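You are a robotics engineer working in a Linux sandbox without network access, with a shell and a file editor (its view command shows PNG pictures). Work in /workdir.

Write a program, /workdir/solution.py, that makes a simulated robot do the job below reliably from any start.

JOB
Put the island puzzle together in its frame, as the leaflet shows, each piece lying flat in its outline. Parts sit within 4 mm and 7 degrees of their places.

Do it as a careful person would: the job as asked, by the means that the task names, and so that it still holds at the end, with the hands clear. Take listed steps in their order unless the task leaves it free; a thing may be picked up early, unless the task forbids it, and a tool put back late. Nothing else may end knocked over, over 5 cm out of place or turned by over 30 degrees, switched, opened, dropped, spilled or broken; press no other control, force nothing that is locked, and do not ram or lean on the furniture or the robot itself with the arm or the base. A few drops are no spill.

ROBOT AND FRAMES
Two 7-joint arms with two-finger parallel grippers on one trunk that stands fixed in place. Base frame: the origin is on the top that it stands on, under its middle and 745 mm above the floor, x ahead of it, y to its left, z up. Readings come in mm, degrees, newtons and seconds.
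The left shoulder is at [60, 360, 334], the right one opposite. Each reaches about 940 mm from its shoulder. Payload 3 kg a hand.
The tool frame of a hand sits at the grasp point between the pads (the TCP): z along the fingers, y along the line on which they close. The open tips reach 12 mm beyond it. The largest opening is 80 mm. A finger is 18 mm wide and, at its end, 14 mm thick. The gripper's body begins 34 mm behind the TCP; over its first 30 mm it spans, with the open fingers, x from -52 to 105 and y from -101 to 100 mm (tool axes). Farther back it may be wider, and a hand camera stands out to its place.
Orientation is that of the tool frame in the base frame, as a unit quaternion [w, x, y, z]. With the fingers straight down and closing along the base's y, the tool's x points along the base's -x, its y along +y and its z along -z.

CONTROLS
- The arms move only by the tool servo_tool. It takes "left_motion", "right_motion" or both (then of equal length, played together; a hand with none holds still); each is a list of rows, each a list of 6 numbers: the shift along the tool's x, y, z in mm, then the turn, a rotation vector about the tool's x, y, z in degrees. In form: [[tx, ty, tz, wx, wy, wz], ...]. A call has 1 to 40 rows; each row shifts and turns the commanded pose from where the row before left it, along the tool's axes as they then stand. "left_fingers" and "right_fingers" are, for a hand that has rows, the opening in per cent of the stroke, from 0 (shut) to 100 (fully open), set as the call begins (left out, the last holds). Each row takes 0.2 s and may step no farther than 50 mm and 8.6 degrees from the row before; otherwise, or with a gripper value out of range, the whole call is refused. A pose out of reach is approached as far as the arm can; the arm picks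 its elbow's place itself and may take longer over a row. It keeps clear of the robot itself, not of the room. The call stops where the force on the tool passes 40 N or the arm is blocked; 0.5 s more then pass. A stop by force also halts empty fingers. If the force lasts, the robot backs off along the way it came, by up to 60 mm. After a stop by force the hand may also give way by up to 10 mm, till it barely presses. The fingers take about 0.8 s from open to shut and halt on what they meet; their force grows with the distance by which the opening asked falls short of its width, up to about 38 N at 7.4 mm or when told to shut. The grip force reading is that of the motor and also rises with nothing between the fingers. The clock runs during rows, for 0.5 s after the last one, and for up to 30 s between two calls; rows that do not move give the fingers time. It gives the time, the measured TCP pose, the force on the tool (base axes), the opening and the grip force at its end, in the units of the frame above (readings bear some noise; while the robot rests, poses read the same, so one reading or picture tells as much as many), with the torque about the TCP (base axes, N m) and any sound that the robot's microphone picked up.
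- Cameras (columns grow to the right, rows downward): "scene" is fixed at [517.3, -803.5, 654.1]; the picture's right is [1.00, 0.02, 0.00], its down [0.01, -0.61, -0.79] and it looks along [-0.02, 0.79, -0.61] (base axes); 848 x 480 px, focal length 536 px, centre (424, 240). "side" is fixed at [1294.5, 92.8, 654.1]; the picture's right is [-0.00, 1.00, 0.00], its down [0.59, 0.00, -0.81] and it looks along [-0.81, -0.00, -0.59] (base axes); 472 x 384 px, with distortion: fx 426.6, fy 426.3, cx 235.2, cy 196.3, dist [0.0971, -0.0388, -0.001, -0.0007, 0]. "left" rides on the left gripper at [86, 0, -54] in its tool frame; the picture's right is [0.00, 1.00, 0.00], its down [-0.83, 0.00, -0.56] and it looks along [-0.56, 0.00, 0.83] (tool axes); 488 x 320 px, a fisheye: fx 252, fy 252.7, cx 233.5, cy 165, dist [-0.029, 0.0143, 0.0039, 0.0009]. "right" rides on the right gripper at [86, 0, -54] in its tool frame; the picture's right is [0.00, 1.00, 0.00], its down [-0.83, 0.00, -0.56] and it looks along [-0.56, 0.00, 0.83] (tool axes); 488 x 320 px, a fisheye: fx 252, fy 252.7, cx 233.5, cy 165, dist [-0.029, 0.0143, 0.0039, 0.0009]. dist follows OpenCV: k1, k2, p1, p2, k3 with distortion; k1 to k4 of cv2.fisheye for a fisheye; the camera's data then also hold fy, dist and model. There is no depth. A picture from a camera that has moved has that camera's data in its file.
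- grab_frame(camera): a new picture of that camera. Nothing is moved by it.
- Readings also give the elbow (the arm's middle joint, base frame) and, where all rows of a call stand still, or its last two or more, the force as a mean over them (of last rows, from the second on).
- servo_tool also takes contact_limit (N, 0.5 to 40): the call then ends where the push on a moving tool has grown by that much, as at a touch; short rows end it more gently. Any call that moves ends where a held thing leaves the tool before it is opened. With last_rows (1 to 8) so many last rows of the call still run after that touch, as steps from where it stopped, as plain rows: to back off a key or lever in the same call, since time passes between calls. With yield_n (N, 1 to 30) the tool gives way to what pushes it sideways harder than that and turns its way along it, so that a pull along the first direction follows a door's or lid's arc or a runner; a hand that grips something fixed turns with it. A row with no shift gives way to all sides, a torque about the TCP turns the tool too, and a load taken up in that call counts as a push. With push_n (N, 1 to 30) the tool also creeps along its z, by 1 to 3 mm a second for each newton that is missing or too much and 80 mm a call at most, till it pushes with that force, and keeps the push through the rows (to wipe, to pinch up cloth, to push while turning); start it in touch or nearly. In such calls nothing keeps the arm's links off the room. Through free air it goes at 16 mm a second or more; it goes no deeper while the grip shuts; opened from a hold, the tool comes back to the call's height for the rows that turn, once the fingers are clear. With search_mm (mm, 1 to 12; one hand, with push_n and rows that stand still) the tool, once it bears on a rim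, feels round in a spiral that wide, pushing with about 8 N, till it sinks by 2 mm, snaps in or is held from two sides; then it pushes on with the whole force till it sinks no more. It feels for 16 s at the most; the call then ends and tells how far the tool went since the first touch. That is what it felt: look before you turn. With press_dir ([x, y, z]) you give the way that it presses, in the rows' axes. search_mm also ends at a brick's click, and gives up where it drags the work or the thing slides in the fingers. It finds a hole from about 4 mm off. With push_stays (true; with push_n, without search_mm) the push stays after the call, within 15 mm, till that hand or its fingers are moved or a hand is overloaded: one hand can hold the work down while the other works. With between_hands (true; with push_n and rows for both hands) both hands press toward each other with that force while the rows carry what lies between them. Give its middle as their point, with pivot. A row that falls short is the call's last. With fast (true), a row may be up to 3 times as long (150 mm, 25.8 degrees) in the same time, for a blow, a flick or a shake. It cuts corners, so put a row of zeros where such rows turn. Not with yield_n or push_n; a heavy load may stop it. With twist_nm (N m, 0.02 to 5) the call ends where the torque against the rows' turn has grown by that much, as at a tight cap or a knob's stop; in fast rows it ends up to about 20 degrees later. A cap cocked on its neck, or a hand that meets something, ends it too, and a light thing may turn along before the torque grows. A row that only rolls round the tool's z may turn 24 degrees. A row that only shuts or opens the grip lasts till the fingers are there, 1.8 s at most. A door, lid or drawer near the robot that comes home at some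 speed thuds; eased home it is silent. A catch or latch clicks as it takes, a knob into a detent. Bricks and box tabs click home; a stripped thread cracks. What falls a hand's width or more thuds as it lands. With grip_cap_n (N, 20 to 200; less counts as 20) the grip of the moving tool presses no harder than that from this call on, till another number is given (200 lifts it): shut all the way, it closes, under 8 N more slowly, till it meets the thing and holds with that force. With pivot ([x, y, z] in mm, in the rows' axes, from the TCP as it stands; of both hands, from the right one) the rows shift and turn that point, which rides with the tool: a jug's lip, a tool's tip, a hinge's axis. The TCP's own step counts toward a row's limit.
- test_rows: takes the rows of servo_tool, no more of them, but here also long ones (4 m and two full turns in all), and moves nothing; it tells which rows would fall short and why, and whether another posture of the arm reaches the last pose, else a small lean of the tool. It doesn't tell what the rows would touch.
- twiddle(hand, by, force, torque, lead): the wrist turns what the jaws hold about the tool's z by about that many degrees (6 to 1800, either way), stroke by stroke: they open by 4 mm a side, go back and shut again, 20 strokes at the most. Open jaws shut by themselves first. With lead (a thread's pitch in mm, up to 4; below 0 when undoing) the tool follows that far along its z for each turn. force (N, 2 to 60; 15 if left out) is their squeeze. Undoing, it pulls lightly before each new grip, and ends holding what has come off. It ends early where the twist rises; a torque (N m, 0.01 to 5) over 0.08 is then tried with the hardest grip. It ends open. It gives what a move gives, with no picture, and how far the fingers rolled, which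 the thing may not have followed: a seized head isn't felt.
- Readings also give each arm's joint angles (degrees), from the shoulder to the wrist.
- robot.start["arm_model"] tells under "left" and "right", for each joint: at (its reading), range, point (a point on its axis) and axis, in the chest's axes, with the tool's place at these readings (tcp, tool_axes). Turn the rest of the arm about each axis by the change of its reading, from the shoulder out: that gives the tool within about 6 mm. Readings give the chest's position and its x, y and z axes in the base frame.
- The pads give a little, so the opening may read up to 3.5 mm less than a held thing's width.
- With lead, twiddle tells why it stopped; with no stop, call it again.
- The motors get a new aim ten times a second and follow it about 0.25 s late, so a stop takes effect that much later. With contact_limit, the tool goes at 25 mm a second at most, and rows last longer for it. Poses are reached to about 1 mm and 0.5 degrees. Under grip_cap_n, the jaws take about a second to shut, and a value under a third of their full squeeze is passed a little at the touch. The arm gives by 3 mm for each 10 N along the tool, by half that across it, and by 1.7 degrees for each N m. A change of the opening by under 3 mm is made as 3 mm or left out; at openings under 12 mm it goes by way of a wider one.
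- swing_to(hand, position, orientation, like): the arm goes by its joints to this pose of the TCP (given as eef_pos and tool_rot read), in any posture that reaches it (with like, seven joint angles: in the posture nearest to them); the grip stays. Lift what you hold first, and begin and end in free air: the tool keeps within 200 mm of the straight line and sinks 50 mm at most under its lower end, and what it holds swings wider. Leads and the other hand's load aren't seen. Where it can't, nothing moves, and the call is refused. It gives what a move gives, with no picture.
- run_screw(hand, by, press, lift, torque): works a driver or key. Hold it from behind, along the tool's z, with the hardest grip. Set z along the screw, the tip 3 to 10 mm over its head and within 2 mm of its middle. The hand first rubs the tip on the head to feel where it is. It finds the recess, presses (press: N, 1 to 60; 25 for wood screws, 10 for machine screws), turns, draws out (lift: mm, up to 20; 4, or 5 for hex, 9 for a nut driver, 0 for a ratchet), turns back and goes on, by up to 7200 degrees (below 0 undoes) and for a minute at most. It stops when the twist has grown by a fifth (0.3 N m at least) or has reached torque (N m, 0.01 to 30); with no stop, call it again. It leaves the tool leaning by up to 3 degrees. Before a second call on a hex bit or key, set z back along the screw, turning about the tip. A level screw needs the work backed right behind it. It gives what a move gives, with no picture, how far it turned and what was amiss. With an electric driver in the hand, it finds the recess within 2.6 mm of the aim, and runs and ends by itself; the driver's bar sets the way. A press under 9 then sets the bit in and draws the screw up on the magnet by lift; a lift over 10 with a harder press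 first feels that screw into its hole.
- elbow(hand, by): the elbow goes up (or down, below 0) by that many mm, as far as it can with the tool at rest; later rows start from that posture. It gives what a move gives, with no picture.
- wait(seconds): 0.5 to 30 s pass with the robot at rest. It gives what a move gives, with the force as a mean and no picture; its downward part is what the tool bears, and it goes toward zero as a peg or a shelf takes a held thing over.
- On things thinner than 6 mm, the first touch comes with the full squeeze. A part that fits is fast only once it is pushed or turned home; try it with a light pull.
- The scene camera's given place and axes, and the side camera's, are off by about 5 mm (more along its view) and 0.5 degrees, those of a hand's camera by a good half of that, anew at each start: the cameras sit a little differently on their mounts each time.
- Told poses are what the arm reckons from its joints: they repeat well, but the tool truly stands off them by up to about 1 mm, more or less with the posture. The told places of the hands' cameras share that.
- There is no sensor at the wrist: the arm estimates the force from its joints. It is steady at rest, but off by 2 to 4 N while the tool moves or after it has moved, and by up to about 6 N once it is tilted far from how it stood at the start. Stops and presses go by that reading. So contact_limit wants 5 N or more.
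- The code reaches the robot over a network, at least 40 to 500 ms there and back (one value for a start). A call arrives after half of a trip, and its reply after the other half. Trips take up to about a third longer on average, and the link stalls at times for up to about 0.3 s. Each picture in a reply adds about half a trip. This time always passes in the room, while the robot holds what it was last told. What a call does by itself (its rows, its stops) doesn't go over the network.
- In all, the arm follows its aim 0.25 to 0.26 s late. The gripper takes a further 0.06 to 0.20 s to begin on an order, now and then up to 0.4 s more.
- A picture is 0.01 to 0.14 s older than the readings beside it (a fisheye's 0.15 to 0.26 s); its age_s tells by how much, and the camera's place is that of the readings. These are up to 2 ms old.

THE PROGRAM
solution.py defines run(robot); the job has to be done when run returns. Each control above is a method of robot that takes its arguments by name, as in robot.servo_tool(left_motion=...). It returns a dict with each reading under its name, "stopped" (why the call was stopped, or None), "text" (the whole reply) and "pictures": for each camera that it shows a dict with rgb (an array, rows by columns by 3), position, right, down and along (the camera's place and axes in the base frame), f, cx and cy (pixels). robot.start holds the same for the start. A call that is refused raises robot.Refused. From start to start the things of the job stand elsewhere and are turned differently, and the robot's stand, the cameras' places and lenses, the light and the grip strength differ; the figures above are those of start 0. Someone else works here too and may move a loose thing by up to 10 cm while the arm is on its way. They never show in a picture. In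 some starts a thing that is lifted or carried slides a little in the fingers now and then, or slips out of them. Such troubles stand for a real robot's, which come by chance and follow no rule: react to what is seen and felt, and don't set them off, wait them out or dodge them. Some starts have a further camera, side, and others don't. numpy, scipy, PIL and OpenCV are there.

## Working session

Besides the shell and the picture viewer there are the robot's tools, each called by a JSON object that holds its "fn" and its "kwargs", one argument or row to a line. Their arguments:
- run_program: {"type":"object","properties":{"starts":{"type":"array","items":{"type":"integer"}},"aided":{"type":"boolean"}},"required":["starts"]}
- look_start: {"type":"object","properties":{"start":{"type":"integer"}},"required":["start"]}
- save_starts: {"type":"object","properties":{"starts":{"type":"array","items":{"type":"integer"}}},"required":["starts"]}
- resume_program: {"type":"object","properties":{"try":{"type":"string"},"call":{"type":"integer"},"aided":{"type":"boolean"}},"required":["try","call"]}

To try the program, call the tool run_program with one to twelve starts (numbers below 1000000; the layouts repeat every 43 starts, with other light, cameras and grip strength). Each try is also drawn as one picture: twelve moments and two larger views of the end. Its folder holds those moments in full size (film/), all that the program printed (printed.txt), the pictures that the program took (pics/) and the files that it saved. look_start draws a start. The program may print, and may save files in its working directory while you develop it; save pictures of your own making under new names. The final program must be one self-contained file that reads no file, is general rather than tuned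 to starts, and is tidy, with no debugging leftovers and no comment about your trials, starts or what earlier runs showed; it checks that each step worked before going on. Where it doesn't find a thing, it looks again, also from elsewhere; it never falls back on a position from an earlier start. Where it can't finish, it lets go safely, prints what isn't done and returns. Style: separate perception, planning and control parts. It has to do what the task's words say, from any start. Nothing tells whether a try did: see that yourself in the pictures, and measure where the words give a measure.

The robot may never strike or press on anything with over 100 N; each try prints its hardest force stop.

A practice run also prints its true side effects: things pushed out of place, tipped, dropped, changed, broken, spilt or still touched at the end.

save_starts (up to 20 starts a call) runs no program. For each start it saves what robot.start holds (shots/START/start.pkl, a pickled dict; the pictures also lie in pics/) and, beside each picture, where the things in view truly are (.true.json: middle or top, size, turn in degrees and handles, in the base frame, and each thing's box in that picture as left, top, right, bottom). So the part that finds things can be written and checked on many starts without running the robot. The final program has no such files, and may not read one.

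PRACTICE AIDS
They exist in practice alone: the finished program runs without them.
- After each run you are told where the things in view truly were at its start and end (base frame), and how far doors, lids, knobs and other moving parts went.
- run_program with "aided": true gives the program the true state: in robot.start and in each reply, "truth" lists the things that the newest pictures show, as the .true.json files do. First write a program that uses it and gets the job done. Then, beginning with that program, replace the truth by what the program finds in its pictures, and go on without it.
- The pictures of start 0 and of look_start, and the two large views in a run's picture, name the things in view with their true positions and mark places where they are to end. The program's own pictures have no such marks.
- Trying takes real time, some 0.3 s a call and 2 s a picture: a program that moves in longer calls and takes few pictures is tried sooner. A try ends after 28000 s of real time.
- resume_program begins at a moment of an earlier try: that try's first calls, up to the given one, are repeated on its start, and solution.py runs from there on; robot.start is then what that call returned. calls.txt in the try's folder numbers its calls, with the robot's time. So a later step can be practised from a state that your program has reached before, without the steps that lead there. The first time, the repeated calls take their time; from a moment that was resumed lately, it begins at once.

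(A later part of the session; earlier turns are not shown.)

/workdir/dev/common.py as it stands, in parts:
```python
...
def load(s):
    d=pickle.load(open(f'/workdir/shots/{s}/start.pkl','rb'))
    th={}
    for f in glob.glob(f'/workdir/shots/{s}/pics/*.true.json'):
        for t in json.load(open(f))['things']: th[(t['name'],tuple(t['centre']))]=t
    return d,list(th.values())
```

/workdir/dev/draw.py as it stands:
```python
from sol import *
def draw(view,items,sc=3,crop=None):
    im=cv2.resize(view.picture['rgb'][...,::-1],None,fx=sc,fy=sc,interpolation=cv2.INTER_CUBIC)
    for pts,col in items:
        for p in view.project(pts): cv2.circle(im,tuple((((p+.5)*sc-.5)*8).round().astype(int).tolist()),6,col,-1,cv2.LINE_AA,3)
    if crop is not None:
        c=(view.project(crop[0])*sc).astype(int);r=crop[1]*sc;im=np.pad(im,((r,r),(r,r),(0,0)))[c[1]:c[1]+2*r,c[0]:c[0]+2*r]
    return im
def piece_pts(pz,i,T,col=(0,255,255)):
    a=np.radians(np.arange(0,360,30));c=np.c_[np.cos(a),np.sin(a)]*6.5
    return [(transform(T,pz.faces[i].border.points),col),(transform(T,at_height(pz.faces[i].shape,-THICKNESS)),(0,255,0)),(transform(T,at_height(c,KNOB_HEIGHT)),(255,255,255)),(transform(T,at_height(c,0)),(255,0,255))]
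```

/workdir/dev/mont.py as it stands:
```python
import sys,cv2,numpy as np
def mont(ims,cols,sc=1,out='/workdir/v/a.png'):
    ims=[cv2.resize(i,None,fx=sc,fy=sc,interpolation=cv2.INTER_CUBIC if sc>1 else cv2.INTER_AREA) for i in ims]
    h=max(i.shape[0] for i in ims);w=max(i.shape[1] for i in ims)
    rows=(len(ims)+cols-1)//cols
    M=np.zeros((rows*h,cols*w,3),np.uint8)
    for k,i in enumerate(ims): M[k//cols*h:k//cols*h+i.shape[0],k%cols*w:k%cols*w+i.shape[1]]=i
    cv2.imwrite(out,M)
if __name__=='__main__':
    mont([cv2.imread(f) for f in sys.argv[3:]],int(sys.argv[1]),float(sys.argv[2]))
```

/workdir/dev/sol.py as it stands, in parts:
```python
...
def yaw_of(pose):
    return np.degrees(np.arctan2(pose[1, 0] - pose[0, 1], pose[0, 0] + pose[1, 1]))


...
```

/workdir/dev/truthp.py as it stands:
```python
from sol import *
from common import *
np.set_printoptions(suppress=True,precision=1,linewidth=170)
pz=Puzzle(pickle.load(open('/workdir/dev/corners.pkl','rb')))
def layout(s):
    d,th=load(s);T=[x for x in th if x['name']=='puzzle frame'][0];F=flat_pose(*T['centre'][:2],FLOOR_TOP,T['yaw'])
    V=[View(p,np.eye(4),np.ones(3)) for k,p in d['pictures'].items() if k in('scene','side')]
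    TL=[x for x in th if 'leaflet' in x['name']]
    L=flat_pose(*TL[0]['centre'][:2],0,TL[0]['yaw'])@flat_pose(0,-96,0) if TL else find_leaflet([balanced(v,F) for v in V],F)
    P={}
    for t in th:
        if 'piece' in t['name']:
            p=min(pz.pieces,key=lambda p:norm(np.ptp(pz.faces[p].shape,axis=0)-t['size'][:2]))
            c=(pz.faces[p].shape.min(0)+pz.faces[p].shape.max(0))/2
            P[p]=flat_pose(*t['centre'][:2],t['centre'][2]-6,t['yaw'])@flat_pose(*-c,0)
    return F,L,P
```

```bash
cd /workdir && cat src/e_job.py && cat dev/t7.py dev/t20.py && ls runs/016_start37 runs/016_start37/film
```

```text
# ======================================================================================
# The job
# ======================================================================================

HOVER = THICKNESS + 4    # of a piece over its place, before it goes in
NUDGES = np.array([[0, 0, 0], [0, 0, 0], [1, 0, 0], [-1, 0, 0], [0, 1, 0], [0, -1, 0]])
SEATED = np.array([3.2, 1.8, 5.0])    # how far a piece may seem off: sideways, up and turned
ATTEMPTS, ATTEMPTS_IN_A_ROW = 15, 5


class Jam(Mishap):
    """Something keeps a piece from its place."""


@dataclass
class Hold:
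    """A piece in a hand, with the tool's pose on it and the pose from which it was taken."""
    piece: int
    hand: str
    grip: np.ndarray
    origin: np.ndarray


class Job:
    """The steps of the work, each checked before the next."""

    def __init__(self, robot):
        self.control, self.scene = Control(robot), Scene()
        self.cameras = {name: Camera() for name in robot.start["pictures"]}
        self.random = np.random.default_rng(0)
        self.order = self.packing = self.hold = None
        self.attempts = Counter()

    # ---- Getting about and looking ----

    def planner(self, piece=None):
        postures = {hand: self.control.posture(hand) for hand in HANDS}
        return Planner(postures, self.scene, piece)

    def park(self, hand):
        """Take an arm out of the way, from a little higher up each time that this fails."""
        control = self.control
        if abs(control.posture(hand) - PARKED).max() < 12:
            return
        for _ in range(3):
            route = self.planner().route(hand, PARKED)
            if route is not None:
                with suppress(Mishap):
                    control.swing(hand, route, tool_pose(hand, PARKED))
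                    return
            control.move(hand, [raised(control.aims[hand], 40)], CAREFUL, guarded=True)
        raise Mishap(f"the {hand} arm has no free way back")

    def go_to(self, stances):
        """Take up the first of stances to which there is a way, with the other arm parked."""
        reason = "no arm has a way there"
        for stance in stances[:12]:
            route = self.planner().route(stance.hand, stance.posture)
            if route is None:
                continue
            self.park(other_hand(stance.hand))
            try:
                self.control.swing(stance.hand, route, stance.pose)
                return stance
            except Mishap as mishap:
                reason = mishap
        raise Mishap(reason)

    def view(self, camera):
        hand = (self.control.pose(camera), self.control.opening(camera)) if camera in HANDS else ()
        return self.cameras[camera].view(self.control.picture(camera), *hand)

    def look_at(self, place, distance, **wishes):
        stances = self.planner().viewpoints(np.r_[place, FLOOR_TOP], distance, **wishes)
        return self.view(self.go_to(stances).hand)

    def look_at_frame(self, distance, turn, **wishes):
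        frame = self.scene.frame
        return self.look_at(frame[:2, 3], distance, yaw=yaw_of(frame) + turn, **wishes)

    # ---- Getting to know the workplace ----

    def find_workplace(self):
        """Find the frame, the leaflet and the board, first from afar and then from above."""
        scene = self.scene
        for hand in HANDS:
            self.control.rise(hand, SAFE_HEIGHT)
        for hand in HANDS:
            self.park(hand)
        views = [self.view(camera) for camera in self.cameras if camera not in HANDS]
        scene.frame = find_frame(views)
        for y in (0, -300, 300):
            if scene.frame is None:
                scene.frame = find_frame([self.look_at([TABLE_MIDDLE[0], y], 520)])
        if scene.frame is None:
            raise Mishap("the frame is not to be seen")
        views = [balanced(view, scene.frame) for view in views]
        leaflet = find_leaflet(views, scene.frame)
        facing = yaw_of(scene.frame if leaflet is None else leaflet) - 90
        for turn in (0, 180, 90, -90):
            view = self.look_at(scene.frame[:2, 3], 520, yaw=facing + turn)
            frame = find_frame([view])
            if frame is not None:
                views.append(balanced(view, frame))
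                scene.frame, leaflet = frame, find_leaflet(views, frame)
                if leaflet is not None:
                    scene.leaflet, scene.board = leaflet, find_board(views, frame)
                    return views
        raise Mishap("the frame and the leaflet are not to be made out")

    def study_frame(self, hand):
        """Look at the frame from several sides to read its outlines and calibrate a camera."""
        scene, camera, sightings = self.scene, self.cameras[hand], []
        for turn, lean, distance in ((-90, 27, 270), (-150, 15, 200), (0, 10, 200), (70, 20, 190),
                                     (90, 27, 290), (-90, 20, 310), (-45, 15, 220), (30, 27, 220)):
            view = self.look_at_frame(distance, turn, hands=[hand], lean=lean)
            if not sightings:
                view = balanced(view, scene.frame)
                camera.gains = view.gains
            rough = fit_rim(view, scene.frame).pose
            fit = scene.fit_frame(view, rough, (3, 3, 3, 1, 1, 1), (4, 3, 2, 2))
            if fit.support < 0.55:
                continue
            sightings.append((view, fit.pose))
            scene.puzzle = scene.puzzle or read_outlines(view, fit.pose)
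            camera.correction, scene.frame, spread = calibrate(sightings, fit.pose)
            if scene.puzzle and len(sightings) >= 4 and spread < 0.8:
                return sightings
        raise Mishap(f"the {hand} camera does not show the frame clearly")

    def prepare(self):
        scene = self.scene
        scene.puzzle, views = None, self.find_workplace()
        sightings = [sighting for hand in HANDS for sighting in self.study_frame(hand)]
        scene.puzzle = refine_outlines(scene.puzzle, sightings)
        for view in views + [view for view, _ in sightings]:
            scene.note_pieces(view)
        self.order = placing_order(scene.puzzle)
        self.packing = packing(scene.puzzle, self.order)
        self.search(self.order, scene.frame[:2, 3])

    # ---- Finding things again ----

    def search(self, pieces, place, **wishes):
        """Follow the leads, then sweep the table, going on from a place until pieces are found."""
        scene, visited = self.scene, []
        sweep = [transform(scene.frame, [x, y, 0])[:2]
                 for x in (0, -220, -420, 220, 420) for y in (-170, 0, 170)]
        while set(pieces) - set(scene.poses()) and sweep and len(visited) < 30:
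            known = [pose[:2, 3] for pose in scene.loose.values()] + visited
            leads = [lead for lead in scene.leads if all(norm(lead - spot) > 35 for spot in known)]
            place = min(leads or sweep, key=lambda other: norm(other - place)
                        + 5 * max(outside_by(scene.board, other), 0))
            visited.append(place)
            sweep = [other for other in sweep if norm(other - place) > 50]
            with suppress(Mishap):
                scene.note_pieces(self.look_at(place, 230, **wishes))

    def find(self, piece):
        """Look for a missing piece where it was last and then all over, from a new side."""
        scene, yaw = self.scene, self.random.uniform(-90, 90)
        if piece not in scene.loose and piece in scene.lost:
            scene.note_lost(self.look_at(scene.lost[piece], 190, yaw=yaw), piece)
        self.search([piece], scene.lost.get(piece, scene.frame[:2, 3]), yaw=yaw)
        if piece not in scene.loose:
            raise Mishap("it is not to be found")

    def find_frame_again(self):
        scene = self.scene
        for turn in (-90, 90, 0):
            if scene.track_frame(self.look_at_frame(270, turn)) is not None:
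                return
            view = self.look_at_frame(500, turn)
            rough = find_frame([view], scene.frame)
            if rough is not None:
                scene.frame = levelled(fit_rim(view, rough).pose, FLOOR_TOP)
        raise Mishap("the frame is not to be found again")

    # ---- Moving a piece ----

    def choose_grasps(self, piece, variety):
        """Grasps that take a piece to its place, or else to where it can be gripped anew."""
        scene, planner, start = self.scene, self.planner(piece), self.scene.loose[piece]
        seat = scene.frame @ scene.puzzle.seat(piece)
        direct = planner.grasps(start, [seat], PLACING_LEANS)
        grasps = [replace(grasp, goal=None) for grasp in direct]
        if variety > 2 or all(grasp.cost > 7 for grasp in grasps):
            staged = planner.grasps(start, resting_places(scene, piece, start), FETCHING_LEANS)
            grasps += [replace(grasp, cost=grasp.cost + 3) for grasp in staged]
        return sorted(grasps, key=lambda grasp: grasp.cost + self.random.uniform(0, variety))

    def approach(self, piece):
        """Bring a hand over a piece and make sure that the piece still lies there."""
        scene, face = self.scene, self.scene.puzzle.faces[piece]
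        for look in range(4):
            self.find(piece)
            expected = scene.loose[piece]
            grasp = self.go_to(self.choose_grasps(piece, self.attempts[piece] - 1 + look))
            view = self.view(grasp.hand)
            scene.lose(piece, expected)
            scene.note_lost(view, piece)
            if piece in scene.loose and is_near(scene.loose[piece], expected, 12, 12):
                if not face.is_learnt:
                    face.learn(view, scene.loose[piece])
                return grasp
        raise Mishap("it is not where it was seen")

    def held_pose(self):
        return self.control.aims[self.hold.hand] @ inv(self.hold.grip)

    def check_hold(self, just_lifted=False):
        """Measure how the piece sits in the hand. Gives the view and the piece's pose in it."""
        hold = self.hold
        if not self.control.holds_knob(hold.hand):
            raise Mishap("it has left the fingers")
        view, face = self.view(hold.hand), self.scene.puzzle.faces[hold.piece]
        fit = face.fit_held(view, view.tool @ inv(hold.grip), just_lifted)
        if fit.support < 0.35:
            raise Mishap("it is not to be made out in the hand")
        hold.grip = inv(fit.pose) @ view.tool
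        return view, fit.pose

    def pick_up(self, piece, hand, grip):
        control, start = self.control, self.scene.loose[piece]
        control.set_fingers(hand, OPEN)
        arrived = (control.move(hand, [drawn_back(start @ grip, 28)], STEADY)
                   and control.move(hand, [start @ grip], CAREFUL, guarded=True))
        if not arrived and is_near(control.pose(hand), start @ grip, 4, 2):    # the tips touch it
            start = control.pose(hand) @ inv(grip) @ flat_pose(0, 0, 2)
            arrived = control.move(hand, [start @ grip], CAREFUL)
        if not arrived:
            raise Mishap("the fingers did not get down to its knob")
        control.set_fingers(hand, SHUT)
        if not control.holds_knob(hand):
            raise Mishap("the fingers missed its knob")
        centred = inv(control.pose(hand)) @ start
        centred[1, 3] = 0.0
        self.hold = Hold(piece, hand, inv(centred), start)
        control.move(hand, [lifted(raised(start, 15)) @ grip], STEADY)
        self.check_hold(just_lifted=True)

    def carry(self, goal):
        hold = self.hold
        way = self.planner(hold.piece).carry(hold.hand, hold.grip, self.held_pose(), goal)
        if way is None:
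            raise Mishap("there is no way to carry it")
        if not self.control.move(hold.hand, way, STEADY):
            raise Mishap("it did not arrive with the hand")

    def let_go(self, hand):
        """Open the fingers just enough, draw them back and then open them wide."""
        if self.control.opening(hand) < 20:
            self.control.set_fingers(hand, AJAR)
        self.control.rise(hand, 115, STEADY)
        self.control.set_fingers(hand, WIDE)
        self.hold = None

    def touch_down(self, goal):
        """Lower the held piece toward a pose below it until it rests on something."""
        control, hold = self.control, self.hold
        if control.move(hold.hand, [raised(goal @ hold.grip, 5)], CAREFUL, guarded=True):
            control.move(hold.hand, [raised(goal @ hold.grip, -0.5)], CREEPING, guarded=True)

    def put_down(self, goal):
        self.touch_down(goal)
        if not is_near(self.held_pose(), goal, HOVER, 25):
            raise Mishap("something lies where it was to rest")
        self.scene.loose[self.hold.piece] = goal
        self.let_go(self.hold.hand)

    def sight_entry(self):
        """Measure the held piece and the frame in one picture. Gives the frame and the entry."""
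        scene, piece = self.scene, self.hold.piece
        view, pose = self.check_hold()
        frame = scene.track_frame(view, (scene.puzzle.faces[piece].shape, pose))
        if frame is None:
            raise Mishap("the frame is not where it was")
        return frame, best_entry(scene.puzzle, piece, scene.placed)[0]

    def insert(self):
        """Lower the held piece where it has most room, slide it into its place and let go."""
        control, scene, hold = self.control, self.scene, self.hold

        def tool_at(offset, height):
            return raised(frame @ scene.puzzle.seat(hold.piece, offset), height) @ hold.grip

        frame, entry = self.sight_entry()
        way = [tool_at(entry, TRAVEL_HEIGHT - FLOOR_TOP - THICKNESS), tool_at(entry, HOVER)]
        if not control.move(hold.hand, way, CAREFUL, guarded=True):
            raise Jam("it did not get down to its place")
        for nudge in NUDGES:
            frame, entry = self.sight_entry()
            if control.lower(hold.hand, [tool_at(entry + nudge, z) for z in (HOVER, 1.5)]):
                pose = inv(frame) @ self.check_hold()[1]
                if pose[2, 3] < THICKNESS + 3.5 and tilt_of(pose) < 4:
                    break
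            control.move(hold.hand, [raised(control.aims[hold.hand], 8)], CAREFUL)
        else:
            raise Jam("it does not go in")
        rest = self.packing[hold.piece]
        control.move(hold.hand, [tool_at(rest + 0.6 * unit(rest - entry), 1.0), tool_at(rest, 1.0)],
                     CREEPING, guarded=True)
        rest = scene.puzzle.offset(hold.piece, inv(frame) @ self.held_pose())
        control.move(hold.hand, [tool_at(rest, -0.3)], CREEPING, guarded=True)
        self.let_go(hold.hand)
        scene.settle(hold.piece, rest)
        self.check_seat(self.view(hold.hand), hold.piece)

    def check_seat(self, view, piece):
        scene = self.scene
        frame = scene.track_frame(view)
        offset = None if frame is None else scene.seen_offset(view, frame, piece, 2.0)
        if offset is None or norm(offset[:2]) > SEATED[0] or abs(offset[2]) > SEATED[2]:
            scene.lose(piece, scene.poses()[piece])
            raise Mishap("it does not lie in its outline")
        scene.placed[piece] = offset

    def move_on(self, piece):
        """Take a piece to its place, or to a resting place on the way there."""
        grasp = self.approach(piece)
        self.pick_up(piece, grasp.hand, grasp.grip)
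        if grasp.goal is None:
            self.carry(self.scene.frame @ self.scene.puzzle.seat(piece))
            self.insert()
        else:
            self.carry(grasp.goal)
            self.check_hold()
            self.put_down(grasp.goal)

    def put_back(self):
        """Put the held piece where it came from, or at a free place, or at worst where it is."""
        hold = self.hold
        if not self.control.holds_knob(hold.hand):
            return
        goals = resting_places(self.scene, hold.piece, self.held_pose())
        if hold.origin[2, 3] < BOARD_TOP + THICKNESS + 2:
            goals.insert(0, hold.origin)
        for goal in goals:
            try:
                self.carry(goal)
                return self.put_down(goal)
            except Mishap:
                if not self.control.holds_knob(hold.hand):
                    return
        self.touch_down(levelled(self.held_pose(), THICKNESS))

    def free_hands(self):
        if self.hold:
            self.put_back()
        if self.hold:
            self.scene.lose(self.hold.piece, self.held_pose())
        for hand in HANDS:
            if self.control.opening(hand) < 70:
                self.let_go(hand)

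    # ---- The whole puzzle ----

    def make_room(self, piece, wanted):
        """Have a neighbour set anew if that gives a piece more of the room that it lacks."""
        scene = self.scene

        def room_with(offsets):
            return best_entry(scene.puzzle, piece, {**scene.placed, **offsets})[1]

        room = room_with({})
        rooms = {other: room_with({other: self.packing[other]})
                 for other in scene.placed if self.attempts[other] < ATTEMPTS_IN_A_ROW}
        if room < wanted and max(rooms.values(), default=room) > room + 0.3:
            other = max(rooms, key=rooms.get)
            scene.lose(other, scene.poses()[other])

    def inspect(self):
        """Look at the puzzle from several sides, and give up pieces that do not lie right."""
        scene, sightings, doubtful = self.scene, [], list(self.scene.placed)
        for turn in (-90, 90, 0, 180):
            view = self.look_at_frame(250, turn, lean=8)
            frame = scene.track_frame(view)
            if frame is None:
                self.find_frame_again()
                continue
            sightings.append((view, frame))
            errors = {piece: scene.seat_error(piece, sightings) for piece in scene.placed}
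            doubtful = [piece for piece, error in errors.items()
                        if error is None or (np.r_[norm(error[:2]), abs(error[2:])] > SEATED).any()]
            if not doubtful:
                break
        for piece in doubtful:
            scene.lose(piece, scene.poses()[piece])

    def pieces_due(self):
        """The pieces still to be placed, in their order. One that keeps failing has to wait."""
        due = [piece for piece in self.order
               if piece not in self.scene.placed and self.attempts[piece] < ATTEMPTS]
        return sorted(due, key=lambda piece: self.attempts[piece] // ATTEMPTS_IN_A_ROW)

    def assemble(self):
        while True:
            if not self.pieces_due():
                self.inspect()
            if not self.pieces_due():
                return
            self.make_room(self.pieces_due()[0], LEAST_ROOM)
            piece = self.pieces_due()[0]
            self.attempts[piece] += 1
            try:
                self.move_on(piece)
            except Mishap as mishap:
                print(f"Piece {piece}: {mishap}.")
                self.free_hands()
                self.find_frame_again()
                if isinstance(mishap, Jam) and piece in self.scene.loose:
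                    self.inspect()
                    self.make_room(piece, AMPLE_ROOM)

    def missing(self):
        """Says which pieces are still out of place, or gives None."""
        if self.order is None:
            return "no piece is in its outline"
        pieces = sorted(set(self.order) - set(self.scene.placed))
        return f"pieces {pieces} of {len(self.order)} are not in their outlines" if pieces else None

    def work(self):
        """Do the job. Gives what is then still not done, or None."""
        for _ in range(ATTEMPTS_IN_A_ROW):
            try:
                self.free_hands()
                if self.order is None:
                    self.prepare()
                self.assemble()
            except (Mishap, np.linalg.LinAlgError) as mishap:
                print(f"Held up: {mishap}.")
            else:
                return self.missing()
        return self.missing() or "the last check of the puzzle"

    def withdraw(self):
        """Let go of everything and take both arms out of the way."""
        with suppress(Mishap):
            self.free_hands()
        for hand in HANDS:
            try:
                self.park(hand)
            except Mishap as mishap:
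                print(f"Not parked: {mishap}.")


def run(robot):
    job = Job(robot)
    try:
        undone = job.work()
    finally:
        job.withdraw()
    print(f"Not done: {undone}." if undone else "The puzzle is complete.")
from truthp import *
import sys,time
from multiprocessing import Pool
order=placing_order(pz)
LAY=pickle.load(open('/workdir/dev/lay.pkl','rb'))
def board(s,F):
    d,th=load(s);V=[balanced(View(p,np.eye(4),np.ones(3)),F) for k,p in d['pictures'].items() if k in('scene','side')]
    return find_board(V,F)
def one(s):
    F,L,P=LAY[s];P=dict(P);B=board(s,F);post={h:PARKED for h in HANDS};out=[];costs=[];T=0
    placed=[]
    for p in order:
        if p not in P: continue
        st=P.pop(p);oth={**P,**{k:F@pz.seat(k) for k in placed}};kn=np.reshape([transform(x,[0,0,13]) for x in oth.values()],(-1,3));placed.append(p)
        for stage in range(4):
            S=Scene();S.puzzle=pz;S.frame=F;S.leaflet=L;S.board=B;S.loose=dict(P);S.placed={k:np.zeros(3) for k in placed if k!=p}
            pl=Planner(post,S,p);t=time.time();goal=F@pz.seat(p);G=[replace(g,goal=None) for g in pl.grasps(st,[goal],PLACING_LEANS)]
            if all(g.cost>7 for g in G):
                G+=[replace(g,cost=g.cost+3) for g in pl.grasps(st,resting_places(S,p,st),FETCHING_LEANS)]
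            G.sort(key=lambda g:g.cost);T=max(T,time.time()-t)
            r=[round(norm(st[:2,3]-SHOULDER[:2]*[1,k])) for k in(1,-1)]
            if not G: out.append(f'   {p} {st[:3,3]} {r} NONE');break
            for i,g in enumerate(G[:12]):
                R=pl.route(g.hand,g.posture)
                if R: break
            back=pl.route(other_hand(g.hand),PARKED)
            lean=np.degrees(np.arcsin(g.grip[2,0]));costs.append(round(g.cost))
            if g.cost>8 or not R or i or g.goal is not None or not back: out.append(f'   {p} {st[:3,3]} {r} n{len(G)} i{i} {g.hand} c{g.cost:.1f} lean{lean:.0f} {g.posture.round()} R{R and len(R)} back{back and len(back)} {"" if g.goal is None else g.goal[:3,3]}')
            post={h:PARKED for h in HANDS};post[g.hand]=g.posture
            pl=Planner(post,S,p);q=follow(g.hand,g.posture[None],(steps_along([raised(st,55),st,lifted(st)],30,10)@g.grip)[None])[0][0,-1];post[g.hand]=q
            up=lifted(st)
            w=pl.carry(g.hand,g.grip,up,goal if g.goal is None else g.goal)
            if w is None: out.append(f'   {p} NOCARRY');break
            tk,ok=follow(g.hand,q[None],steps_along([up@g.grip]+w+[raised(w[-1],115-w[-1][2,3])],30,10)[None]);post[g.hand]=tk[0,-1]
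            if not ok[0]: out.append(f'   {p} NORISE')
            if g.goal is None: break
            st=g.goal
    return f'start {s} costs {costs} tmax {T:.1f}\n'+''.join(o+'\n' for o in out)
if __name__=='__main__':
    with Pool(2) as pool:
        for r in pool.imap(one,map(int,sys.argv[1:])): print(r,end='',flush=True)
from rv import *
from multiprocessing import Pool
R=Run(10,32);S=R.scene(60);st0=S.loose[5]
def plan(a):
    r,b,tilt=a
    d=turn_z(b)[:,0];pos=SHOULDER*[1,1,0]+r*d+[0,0,8+abs(tilt)*.4]
    st=make_pose(turn_z(b)@turn_y(-tilt)@turn_z(77.),pos)
    if r>500: pos=[60,360,8]+r*d+[0,0,abs(tilt)*.4];st=make_pose(turn_z(b)@turn_y(tilt)@turn_z(77.),pos)
    S=R.scene(60);S.loose={k:x for k,x in S.loose.items() if norm(x[:3,3]-pos)>85}
    pl=Planner({h:PARKED for h in HANDS},S,5)
    G=pl.grasps(st,resting_places(S,5,st),FETCHING_LEANS)
    for i,g in enumerate(G[:12]):
        Rt=pl.route(g.hand,g.posture)
        if Rt: return f'{g.hand[0]}{np.degrees(np.arcsin(g.grip[2,0])):+03.0f}/{g.cost:2.0f}/{len(Rt)}'
    return f'{"-- "+str(len(G)):9s}'
if __name__=='__main__':
  with Pool(2) as pool:
    for tilt in (0,12):
        print('tilt',tilt)
        for r in (128,135,145,155,170):
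            print(r,'  '.join(pool.map(plan,[(r,b,tilt) for b in (-45,-30,-15,0,20,45,70,90)])))
        print('far','  '.join(pool.map(plan,[(r,-10,tilt) for r in range(850,930,10)])))
runs/016_start37:
calls.txt
film
film.png
pics
printed.txt
solution.py

runs/016_start37/film:
00_0s.png
01_46s.png
02_68s.png
03_117s.png
04_165s.png
05_210s.png
06_292s.png
07_362s.png
08_504s.png
09_698s.png
10_775s.png
11_891s.png
```

```bash
cd /workdir && cat src/d_control.py
```

```text
# ======================================================================================
# Control
# ======================================================================================

BRISK, STEADY, CAREFUL, CREEPING = (35, 8), (20, 7), (5, 2), (1.2, 0.6)    # mm and degrees a row
WIDE, OPEN, AJAR, SHUT = 100, 50, 34, 0                                    # per cent of the stroke
TOUCH_FORCE = 6.0      # newtons
SETTLING_TIME = 0.6    # seconds until a hand's picture shows it at rest


class Mishap(Exception):
    """A step has not worked."""


class Control:
    """Moves the hands and keeps the latest readings."""

    def __init__(self, robot):
        self.robot, self.readings = robot, robot.start
        self.aims = {hand: self.pose(hand) for hand in HANDS}
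        self.strays = {hand: np.zeros(2) for hand in HANDS}

    def pose(self, hand):
        rotation = Rotation.from_quat(np.roll(self.readings[f"{hand}_tool_rot"], -1))
        return make_pose(rotation.as_matrix(), self.readings[f"{hand}_eef_pos"])

    def posture(self, hand):
        return np.array(self.readings[f"{hand}_joint angles"], float)

    def opening(self, hand):
        return self.readings[f"{hand}_opening"]

    def holds_knob(self, hand):
        return abs(self.opening(hand) - 2 * KNOB_RADIUS) < 5

    def picture(self, camera):
        return self.robot.grab_frame(camera=camera)["pictures"][camera]

    def command(self, call, **arguments):
        """Tells whether a call to the robot ran to its end."""
        try:
            self.readings = call(**arguments)
        except self.robot.Refused as refusal:
            raise Mishap(f"the robot refused a move ({refusal})") from None
        return not self.readings["stopped"]

    def servo(self, hand, rows, **options):
        return self.command(self.robot.servo_tool, **{f"{hand}_motion": rows}, **options)

    def set_fingers(self, hand, opening):
        self.servo(hand, [[0.0] * 6] * 4, **{f"{hand}_fingers": opening})

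    def move(self, hand, poses, pace, guarded=False):
        """Go straight through poses and come to rest. Tells whether the hand got there."""
        steps = [self.aims[hand], *steps_along([self.aims[hand], *poses], *pace)]
        rows = [step_between(a, b).tolist() for a, b in zip(steps, steps[1:])] + [[0.0] * 6] * 3
        options = {"contact_limit": TOUCH_FORCE} if guarded else {}
        arrived = all(self.servo(hand, rows[i:i + 40], **options) for i in range(0, len(rows), 40))
        arrived = arrived and is_near(self.pose(hand), poses[-1], 4, 2)
        self.aims[hand] = poses[-1] if arrived else self.pose(hand)
        return arrived

    def rise(self, hand, height, pace=BRISK):
        """Go straight up to a height, if below it."""
        lack = height - self.aims[hand][2, 3]
        return lack <= 0 or self.move(hand, [raised(self.aims[hand], lack)], pace)

    def lower(self, hand, poses):
        """Creep down through poses, aiming off by the running mean of the arm's sideways stray."""
        poses = [flat_pose(*-self.strays[hand], 0) @ pose for pose in poses]
        arrived = self.move(hand, poses, CREEPING, guarded=True)
        if arrived:
            self.strays[hand] += ((self.pose(hand) - poses[-1])[:2, 3] - self.strays[hand]) / 3
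        return arrived

    def swing(self, hand, route, pose):
        """Go by the joints through a route of postures, the last of which reaches pose."""
        stops = []
        for a, b in zip([self.posture(hand), *route], route):
            stops += list(np.linspace(a, b, int(abs(b - a)[:6].max() / 70) + 2)[1:])
        for posture in stops:
            aim = pose if posture is stops[-1] else tool_pose(hand, posture)
            orientation = np.roll(Rotation.from_matrix(aim[:3, :3]).as_quat(), 1)
            arrived = self.command(self.robot.swing_to, hand=hand, position=aim[:3, 3].tolist(),
                                   orientation=orientation.tolist(), like=posture.tolist())
            arrived = arrived and is_near(self.pose(hand), aim, 6, 3)
            self.aims[hand] = aim if arrived else self.pose(hand)
            if not arrived:
                raise Mishap(f"the {hand} arm was stopped on its way")
        self.command(self.robot.wait, seconds=SETTLING_TIME)
```

View /workdir/runs/016_start37/film.png

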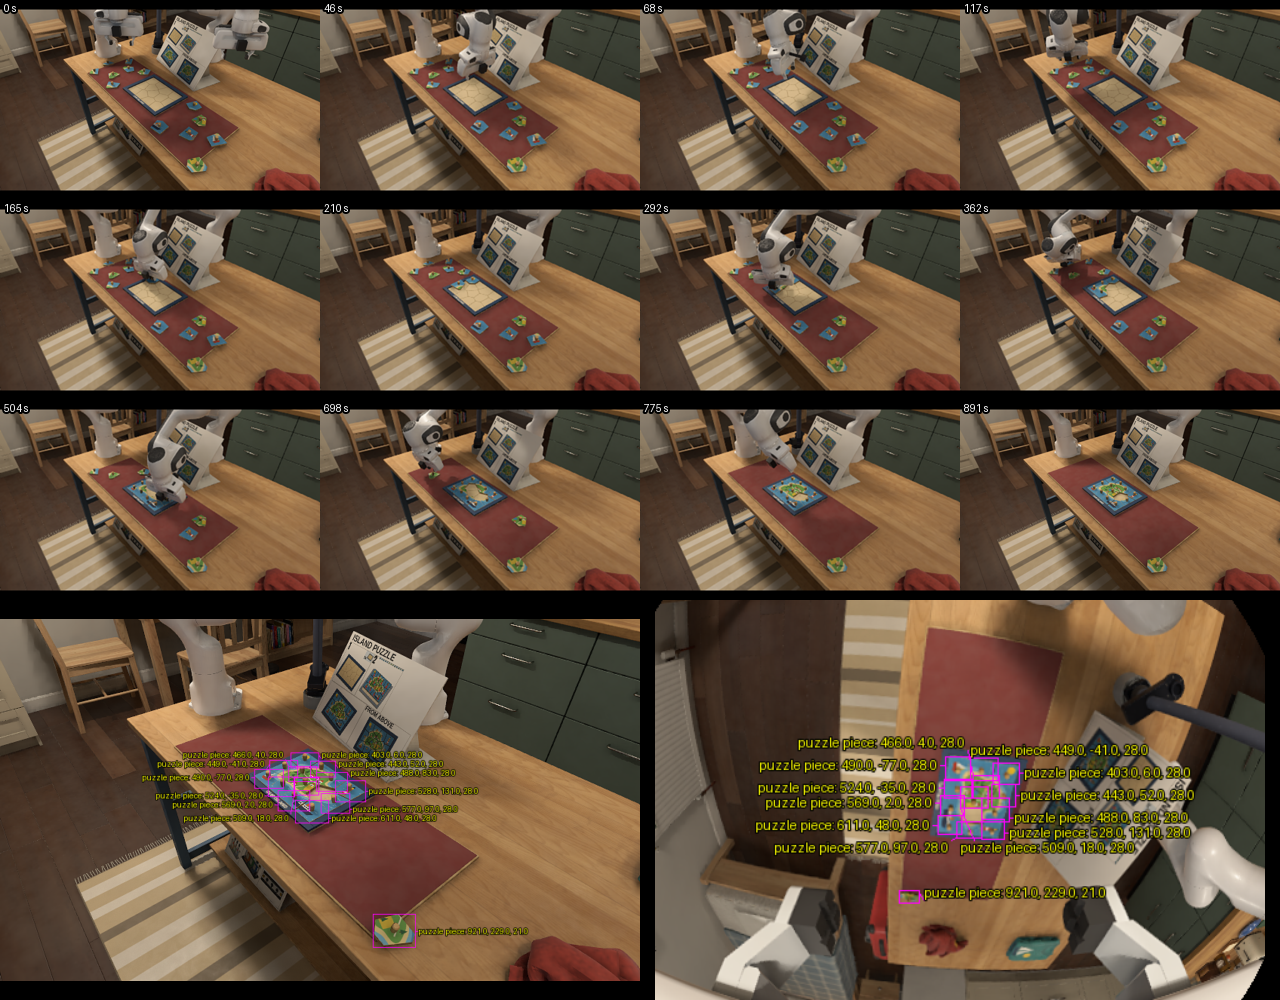

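```bash
cd /workdir && cat dev/rv.py dev/build.sh dev/truthp.py; ls dev; ls shots | wc -l; ls runs/016_start37/pics | wc -l; tail -30 runs/016_start37/calls.txt
```

```text
from draw import *
from mont import mont
import pickle,glob,time
np.set_printoptions(suppress=True,precision=2,linewidth=190)
class Run:
    def __init__(s,n,st='*'):
        s.dir=glob.glob(f'/workdir/runs/{n:03d}_start{st}')[0];D=pickle.load(open(s.dir+'/views.pkl','rb'));s.V=D['views'];s.pz=D['corners'] and Puzzle(D['corners']);s.leaflet=D['leaflet'];s.board=D['board']
        for f,x in zip(s.pz.faces if s.pz else [],D.get('faces') or []): f.marks=Edges(x[0],x[1],np.zeros(len(x[0]),bool));f.dots,f.tints=x[2:]
        if n==8:
            for h in HANDS:
                I=[i for i,d in enumerate(s.V) if d['cam']==h];T=[s.view(i).told for i in I]
                M=motion(np.mean([step_between(s.V[i]['tool'],t) for i,t in zip(I,T)],0))
                for i,t in zip(I,T): s.V[i]['tool']=t@inv(M)
    def view(s,i):
        d=s.V[i];p=dict(d['picture']);p['rgb']=cv2.imdecode(p['rgb'],1);return View(p,d['corr'],d['gains'],d['tool'],d['opening'])
    def scene(s,i):
        d=s.V[i];S=Scene();S.puzzle=s.pz;S.leaflet=s.leaflet;S.board=s.board;S.frame=d['frame'];S.placed=dict(d['placed']);S.loose=dict(d['loose']);S.lost=dict(d.get('lost',{}));return S
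    def im(s,i): return s.view(i).picture['rgb'][...,::-1].copy()
def g3(a): return cv2.cvtColor(np.clip(a,0,255).astype(np.uint8),cv2.COLOR_GRAY2BGR)
def lab(im,t):
    im=np.ascontiguousarray(im);cv2.putText(im,str(t),(4,16),0,.5,(255,255,255),1,cv2.LINE_AA);return im
cd /workdir; cat src/[a-e]_*.py > dev/sol.py; cp dev/sol.py solution.py; [ -n "$1" ] && cat dev/$1.py >> solution.py; true
from sol import *
from common import *
np.set_printoptions(suppress=True,precision=1,linewidth=170)
pz=Puzzle(pickle.load(open('/workdir/dev/corners.pkl','rb')))
def layout(s):
    d,th=load(s);T=[x for x in th if x['name']=='puzzle frame'][0];F=flat_pose(*T['centre'][:2],FLOOR_TOP,T['yaw'])
    V=[View(p,np.eye(4),np.ones(3)) for k,p in d['pictures'].items() if k in('scene','side')]
    TL=[x for x in th if 'leaflet' in x['name']]
    L=flat_pose(*TL[0]['centre'][:2],0,TL[0]['yaw'])@flat_pose(0,-96,0) if TL else find_leaflet([balanced(v,F) for v in V],F)
    P={}
    for t in th:
        if 'piece' in t['name']:
            p=min(pz.pieces,key=lambda p:norm(np.ptp(pz.faces[p].shape,axis=0)-t['size'][:2]))
            c=(pz.faces[p].shape.min(0)+pz.faces[p].shape.max(0))/2
            P[p]=flat_pose(*t['centre'][:2],t['centre'][2]-6,t['yaw'])@flat_pose(*-c,0)
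    return F,L,P
build.sh
cam0.py
chaos.py
chaos_tail.py
common.py
corners.pkl
draw.py
ek.py
exp_base.py
graph0.pkl
graph1.pkl
held12.npy
kin0.py
lay.pkl
log.py
marks.pkl
mont.py
noside.py
o1.txt
o2.txt
prep.pkl
refuse.py
rv.py
s1.py
s2.py
s3.py
s4.py
s5.py
sol.py
sub.py
t1.py
t10.py
t11.py
t12.py
t13.py
t14.py
t15.py
t16.py
t17.py
t18.py
t19.py
t2.py
t20.py
t21.py
t22.py
t23.py
t24.py
t25.py
t26.py
t27.py
t28.py
t3.py
t4.py
t5.py
t6.py
t7.py
t8.py
t9.py
truthp.py
33
232
386 816.7 s swing_to
387 817.9 s wait
388 818.1 s grab_frame
389 826.8 s swing_to
390 828.1 s wait
391 828.2 s grab_frame
392 838.0 s swing_to
393 839.3 s wait
394 839.4 s grab_frame
395 847.8 s swing_to
396 849.1 s wait
397 849.2 s grab_frame
398 857.4 s swing_to
399 858.6 s wait
400 858.8 s grab_frame
401 867.3 s swing_to
402 868.6 s wait
403 868.7 s grab_frame
404 872.1 s swing_to
405 873.3 s wait
406 873.5 s grab_frame
407 878.0 s swing_to
408 879.3 s wait
409 881.7 s swing_to
410 883.4 s swing_to
411 884.6 s wait
412 884.8 s grab_frame
413 887.7 s swing_to
414 889.5 s swing_to
415 890.8 s wait
```

{"fn": "save_starts", "kwargs": {
  "starts": [33,34,35,36,37,38,39,40,41,42]
}}

```text
shots/33: start.pkl, pics/000_scene.true.json, pics/000_right.true.json, pics/000_left.true.json, pics/000_side.true.json
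shots/34: start.pkl, pics/000_scene.true.json, pics/000_right.true.json, pics/000_left.true.json, pics/000_side.true.json
shots/35: start.pkl, pics/000_scene.true.json, pics/000_right.true.json, pics/000_left.true.json, pics/000_side.true.json
shots/36: start.pkl, pics/000_scene.true.json, pics/000_right.true.json, pics/000_left.true.json, pics/000_side.true.json
shots/37: start.pkl, pics/000_scene.true.json, pics/000_right.true.json, pics/000_left.true.json, pics/000_side.true.json
shots/38: start.pkl, pics/000_scene.true.json, pics/000_right.true.json, pics/000_left.true.json, pics/000_side.true.json
shots/39: start.pkl, pics/000_scene.true.json, pics/000_right.true.json, pics/000_left.true.json, pics/000_side.true.json
shots/40: start.pkl, pics/000_scene.true.json, pics/000_right.true.json, pics/000_left.true.json, pics/000_side.true.json
shots/41: start.pkl, pics/000_scene.true.json, pics/000_right.true.json, pics/000_left.true.json, pics/000_side.true.json
shots/42: start.pkl, pics/000_scene.true.json, pics/000_right.true.json, pics/000_left.true.json, pics/000_side.true.json
```

```bash
cd /workdir/dev && export OMP_NUM_THREADS=1 OPENBLAS_NUM_THREADS=1 && grep -l "lay.pkl" *.py; cat common.py; cat > t29.py <<'E'
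from truthp import *
LAY=pickle.load(open('lay.pkl','rb'));print(type(LAY),len(LAY))
LAY=dict(enumerate(LAY)) if isinstance(LAY,list) else LAY
for s in range(33,43):
    LAY[s]=layout(s);F,L,P=LAY[s];print(s,F[:2,3],round(yaw_of(F)),L[:2,3],round(yaw_of(L)),len(P))
pickle.dump(LAY,open('lay.pkl','wb'))
d,th=load(37)
for t in th: print(t['name'],t['centre'],t['size'],t['yaw'])
E
python3 t29.py; time python3 t7.py 37 35
```

```text
t18.py
t7.py
import pickle,json,numpy as np,cv2,glob
def load(s):
    d=pickle.load(open(f'/workdir/shots/{s}/start.pkl','rb'))
    th={}
    for f in glob.glob(f'/workdir/shots/{s}/pics/*.true.json'):
        for t in json.load(open(f))['things']: th[(t['name'],tuple(t['centre']))]=t
    return d,list(th.values())
<class 'dict'> 33
33 [ 540. -120.] 90 [333.9 -21. ] 78 13
34 [ 540. -120.] 90 [317.5 -92.3] 84 13
35 [438.  28.] 45 [352.9 170.1] 45 13
36 [ 540. -120.] 90 [313. -53.] 92 13
37 [509.  28.] 45 [286.7 112.4] 34 13
38 [540.  80.] 90 [315.8  51.3] 86 13Traceback (most recent call last):
  File "/workdir/dev/t29.py", line 5, in <module>
    LAY[s]=layout(s);F,L,P=LAY[s];print(s,F[:2,3],round(yaw_of(F)),L[:2,3],round(yaw_of(L)),len(P))
           ~~~~~~^^^
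  File "/workdir/dev/truthp.py", line 6, in layout
    d,th=load(s);T=[x for x in th if x['name']=='puzzle frame'][0];F=flat_pose(*T['centre'][:2],FLOOR_TOP,T['yaw'])
                   ~~~~~~~~~~~~~~~~~~~~~~~~~~~~~~~~~~~~~~~~~~~~^^^
IndexError: list index out of range
multiprocessing.pool.RemoteTraceback: 
"""
Traceback (most recent call last):
  File "/workdir/dev/t7.py", line 10, in one
    F,L,P=LAY[s];P=dict(P);B=board(s,F);post={h:PARKED for h in HANDS};out=[];costs=[];T=0
          ~~~^^^
KeyError: 37
"""

The above exception was the direct cause of the following exception:

Traceback (most recent call last):
  File "/workdir/dev/t7.py", line 41, in <module>
    for r in pool.imap(one,map(int,sys.argv[1:])): print(r,end='',flush=True)
             ~~~~~~~~~^^^^^^^^^^^^^^^^^^^^^^^^^^^
KeyError: 37

real	0m2.851s
user	0m1.425s
sys	0m0.190s
```

```bash
cd /workdir && cat src/a_head.py | head -150; grep -n "^def \|^class \|    def " src/b_perception.py
```

```text
"""Put the island puzzle together in its frame.

The outlines are read from the frame's floor, each loose piece is recognised by
its shape, taken by its knob, measured again in the hand and set into its outline.

Parts: geometry, perception, planning, control, and the job that ties them together.
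Lengths are in mm, angles in degrees, poses are 4 x 4 matrices.
"""
from collections import Counter
from contextlib import suppress
from dataclasses import dataclass, replace
from functools import cached_property
from itertools import combinations, product

import cv2
import numpy as np
from numpy.linalg import inv, norm
from scipy import fft, ndimage
from scipy.optimize import least_squares, linprog
from scipy.sparse.csgraph import dijkstra
from scipy.spatial import KDTree
from scipy.spatial.distance import cdist
from scipy.spatial.transform import Rotation

# The puzzle. The frame's origin is the middle of its floor, a piece's the foot of its knob.
BOARD_TOP = 9.0
FLOOR_TOP = 14.0
RIM_HEIGHT = 7.0
FRAME_INNER = np.array([120.0, 90.0])    # half sizes
FRAME_OUTER = np.array([138.0, 108.0])
THICKNESS = 8.0
PIECE_RADIUS = 50.0                      # no piece reaches this far from its knob
PLAY = 0.5                               # a piece is this much smaller than its outline, all round
PRINT_MARGIN = 0.2                       # bare wood round its print
KNOB_HEIGHT = 19.4
KNOB_RADIUS = 6.4                        # half way up; a mm less at its foot and top

# The leaflet leans back from its foot, whose middle is its origin.
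LEAFLET_HALF_WIDTH = 210.0
LEAFLET_DEPTH = 195.0
LEAFLET_SLOPE = np.array([0.0, 136.0, 265.0])

HANDS = ("right", "left")


# ======================================================================================
# Geometry
# ======================================================================================

def wrapped(angle):
    return (angle + 180) % 360 - 180


def turn_z(angle):
    """Rotation matrices about z for an array of angles."""
    c, s = np.cos(np.radians(angle)), np.sin(np.radians(angle))
    o = np.zeros_like(c)
    return np.stack([c, -s, o, s, c, o, o, o, o + 1], -1).reshape(np.shape(c) + (3, 3))


def turn_y(angle):
    """Rotation matrices about y for an array of angles."""
    c, s = np.cos(np.radians(angle)), np.sin(np.radians(angle))
    o = np.zeros_like(c)
    return np.stack([c, o, s, o, o + 1, o, -s, o, c], -1).reshape(np.shape(c) + (3, 3))


def make_pose(rotation, position):
    pose = np.zeros(np.shape(rotation)[:-2] + (4, 4))
    pose[..., :3, :3], pose[..., :3, 3], pose[..., 3, 3] = rotation, position, 1
    return pose


def flat_pose(x, y, z, yaw=0.0):
    return make_pose(turn_z(yaw), [x, y, z])


def motion(step):
    """The pose for six numbers: a shift and a rotation vector."""
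    return make_pose(cv2.Rodrigues(np.radians(np.asarray(step[3:], float)))[0], step[:3])


def step_between(a, b):
    """The six numbers that lead from pose a to pose b, in the axes of a."""
    relative = inv(a) @ b
    return np.r_[relative[:3, 3], Rotation.from_matrix(relative[:3, :3]).as_rotvec(degrees=True)]


def steps_along(poses, shift, turn):
    """Poses that lead from the first of poses through the others in steps of at most this size."""
    steps = []
    for a, b in zip(poses, poses[1:]):
        step = step_between(a, b)
        count = int(max(norm(step[:3]) / shift, norm(step[3:]) / turn)) + 1
        steps += [a @ motion(step * (i + 1) / count) for i in range(count)]
    return np.array(steps)


def is_near(a, b, distance, angle):
    step = step_between(a, b)
    return norm(step[:3]) < distance and norm(step[3:]) < angle


def transform(pose, points):
    return np.asarray(points) @ pose[:3, :3].T + pose[:3, 3]


def raised(pose, height):
    return flat_pose(0, 0, height) @ pose


def yaw_of(pose):
    return np.degrees(np.arctan2(pose[1, 0] - pose[0, 1], pose[0, 0] + pose[1, 1]))


def tilt_of(pose):
    return np.degrees(np.arccos(np.clip(pose[2, 2], -1, 1)))


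def levelled(pose, z):
    return flat_pose(pose[0, 3], pose[1, 3], z, yaw_of(pose))


def at_height(points, z):
    points = np.asarray(points, float)
    return np.concatenate([points, np.full(points.shape[:-1] + (1,), z)], -1)


def unit(vectors):
    return vectors / (norm(vectors, axis=-1, keepdims=True) + 1e-12)


def grid(middle, half_size, pitch):
    """Points (rows along x, columns along y) that cover a rectangle."""
    axes = [m + np.arange(-h + pitch / 2, h, pitch) for m, h in zip(middle, half_size)]
    return np.stack(np.meshgrid(*axes, indexing="ij"), -1)


def rectangle(half_size):
    return half_size * np.array([[-1, -1], [1, -1], [1, 1], [-1, 1]])


def sides_of(polygon):
    """Outward normals and offsets of the sides of a convex, anticlockwise polygon."""
    normals = unit((np.roll(polygon, -1, 0) - polygon)[:, ::-1] * [1, -1])
    return normals, (normals * polygon).sum(1)


def outside_by(polygon, points):
    """How far points lie outside a convex polygon (below 0 inside)."""
13:def lookup(image, pixels):
19:def without_specks(mask, least_size):
24:class View:
27:    def __init__(self, picture, correction, gains, tool=None, opening=None):
35:    def colour(self):
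39:    def light(self):
43:    def tint(self):
47:    def paint(self):
51:    def project(self, points):
64:    def sees(self, points):
79:    def shows_well(self, point):
83:    def sample(self, image, points):
86:    def eye_in(self, pose):
89:    def hidden_by(self, polygon, pose, points):
99:class Camera:
102:    def __init__(self):
105:    def view(self, picture, tool=None, opening=None):
113:def merged(views, points, feature):
125:class Edges:
132:    def along(a, b, z, is_line=False):
141:    def around(polygon, z=0.0):
145:    def of_knob(eye):
153:    def join(parts):
158:    def only(self, chosen):
161:    def at(self, pose):
166:class Fit:
172:def trace(view, edges, pose, reach):
208:def fit_edges(view, edges, guess, doubt, reaches=(8, 5, 3, 2, 2), cover=None):
238:def blueness(view):
242:def redness(view):
247:def yellowness(view):
252:def vividness(view):
256:def whiteness(view):
261:def find_frame(views, earlier=None):
284:def find_leaflet(views, frame):
294:    def best_of(places, yaw, band):
312:def behind_leaflet(view, leaflet, points):
322:def find_board(views, frame):
332:def balanced(view, frame):
343:def rim_edges(view, frame):
349:def fit_rim(view, guess):
353:def calibrate(sightings, guess):
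361:    def errors(x):
374:class Puzzle:
381:    def __init__(self, corners):
394:    def ends(self, border):
397:    def line(self, border):
400:    def sides(self, piece):
409:    def footprint(self, piece):
412:    def seat(self, piece, offset=(0.0, 0.0, 0.0)):
416:    def offset(self, piece, pose):
420:def floor_areas(view, frame, pitch):
444:def refine_outlines(puzzle, sightings):
472:def read_outlines(view, frame):
492:def behind_knob(eye, points):
498:class Face:
504:    def __init__(self, shape):
511:    def is_learnt(self):
515:    def spectra(self):
523:    def learn(self, view, pose):
525:        def visible(pitch):
548:    def edges(self, eye, border=slice(None), knob=True):
554:    def likeness(self, view, poses):
560:    def fit(self, view, guess, doubt=(10, 10, 6, 8, 8, 15), reaches=(8, 6, 4, 3, 2, 2)):
563:    def seek(self, view, spot, knobs):
565:        def poses_of(x):
569:        def scores_of(x):
585:    def fit_held(self, view, guess, just_lifted):
601:class Scene:
606:    def __init__(self):
613:    def lose(self, piece, pose):
618:    def settle(self, piece, offset):
622:    def poses(self, but=None):
627:    def knobs(self, but=None):
631:    def relief(self, but=None):
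642:    def print_map(self, view, places):
654:    def spots(self, view):
670:    def recognise(self, view, spot):
685:    def enter(self, view, piece, pose):
698:    def note_pieces(self, view):
717:    def note_lost(self, view, piece):
726:    def placed_edges(self, view, frame, piece):
733:    def fit_frame(self, view, guess, doubt, reaches, cover=None):
748:    def seen_offset(self, view, frame, piece, doubt, cover=None):
757:    def track_frame(self, view, cover=None):
771:    def seat_error(self, piece, sightings):
```

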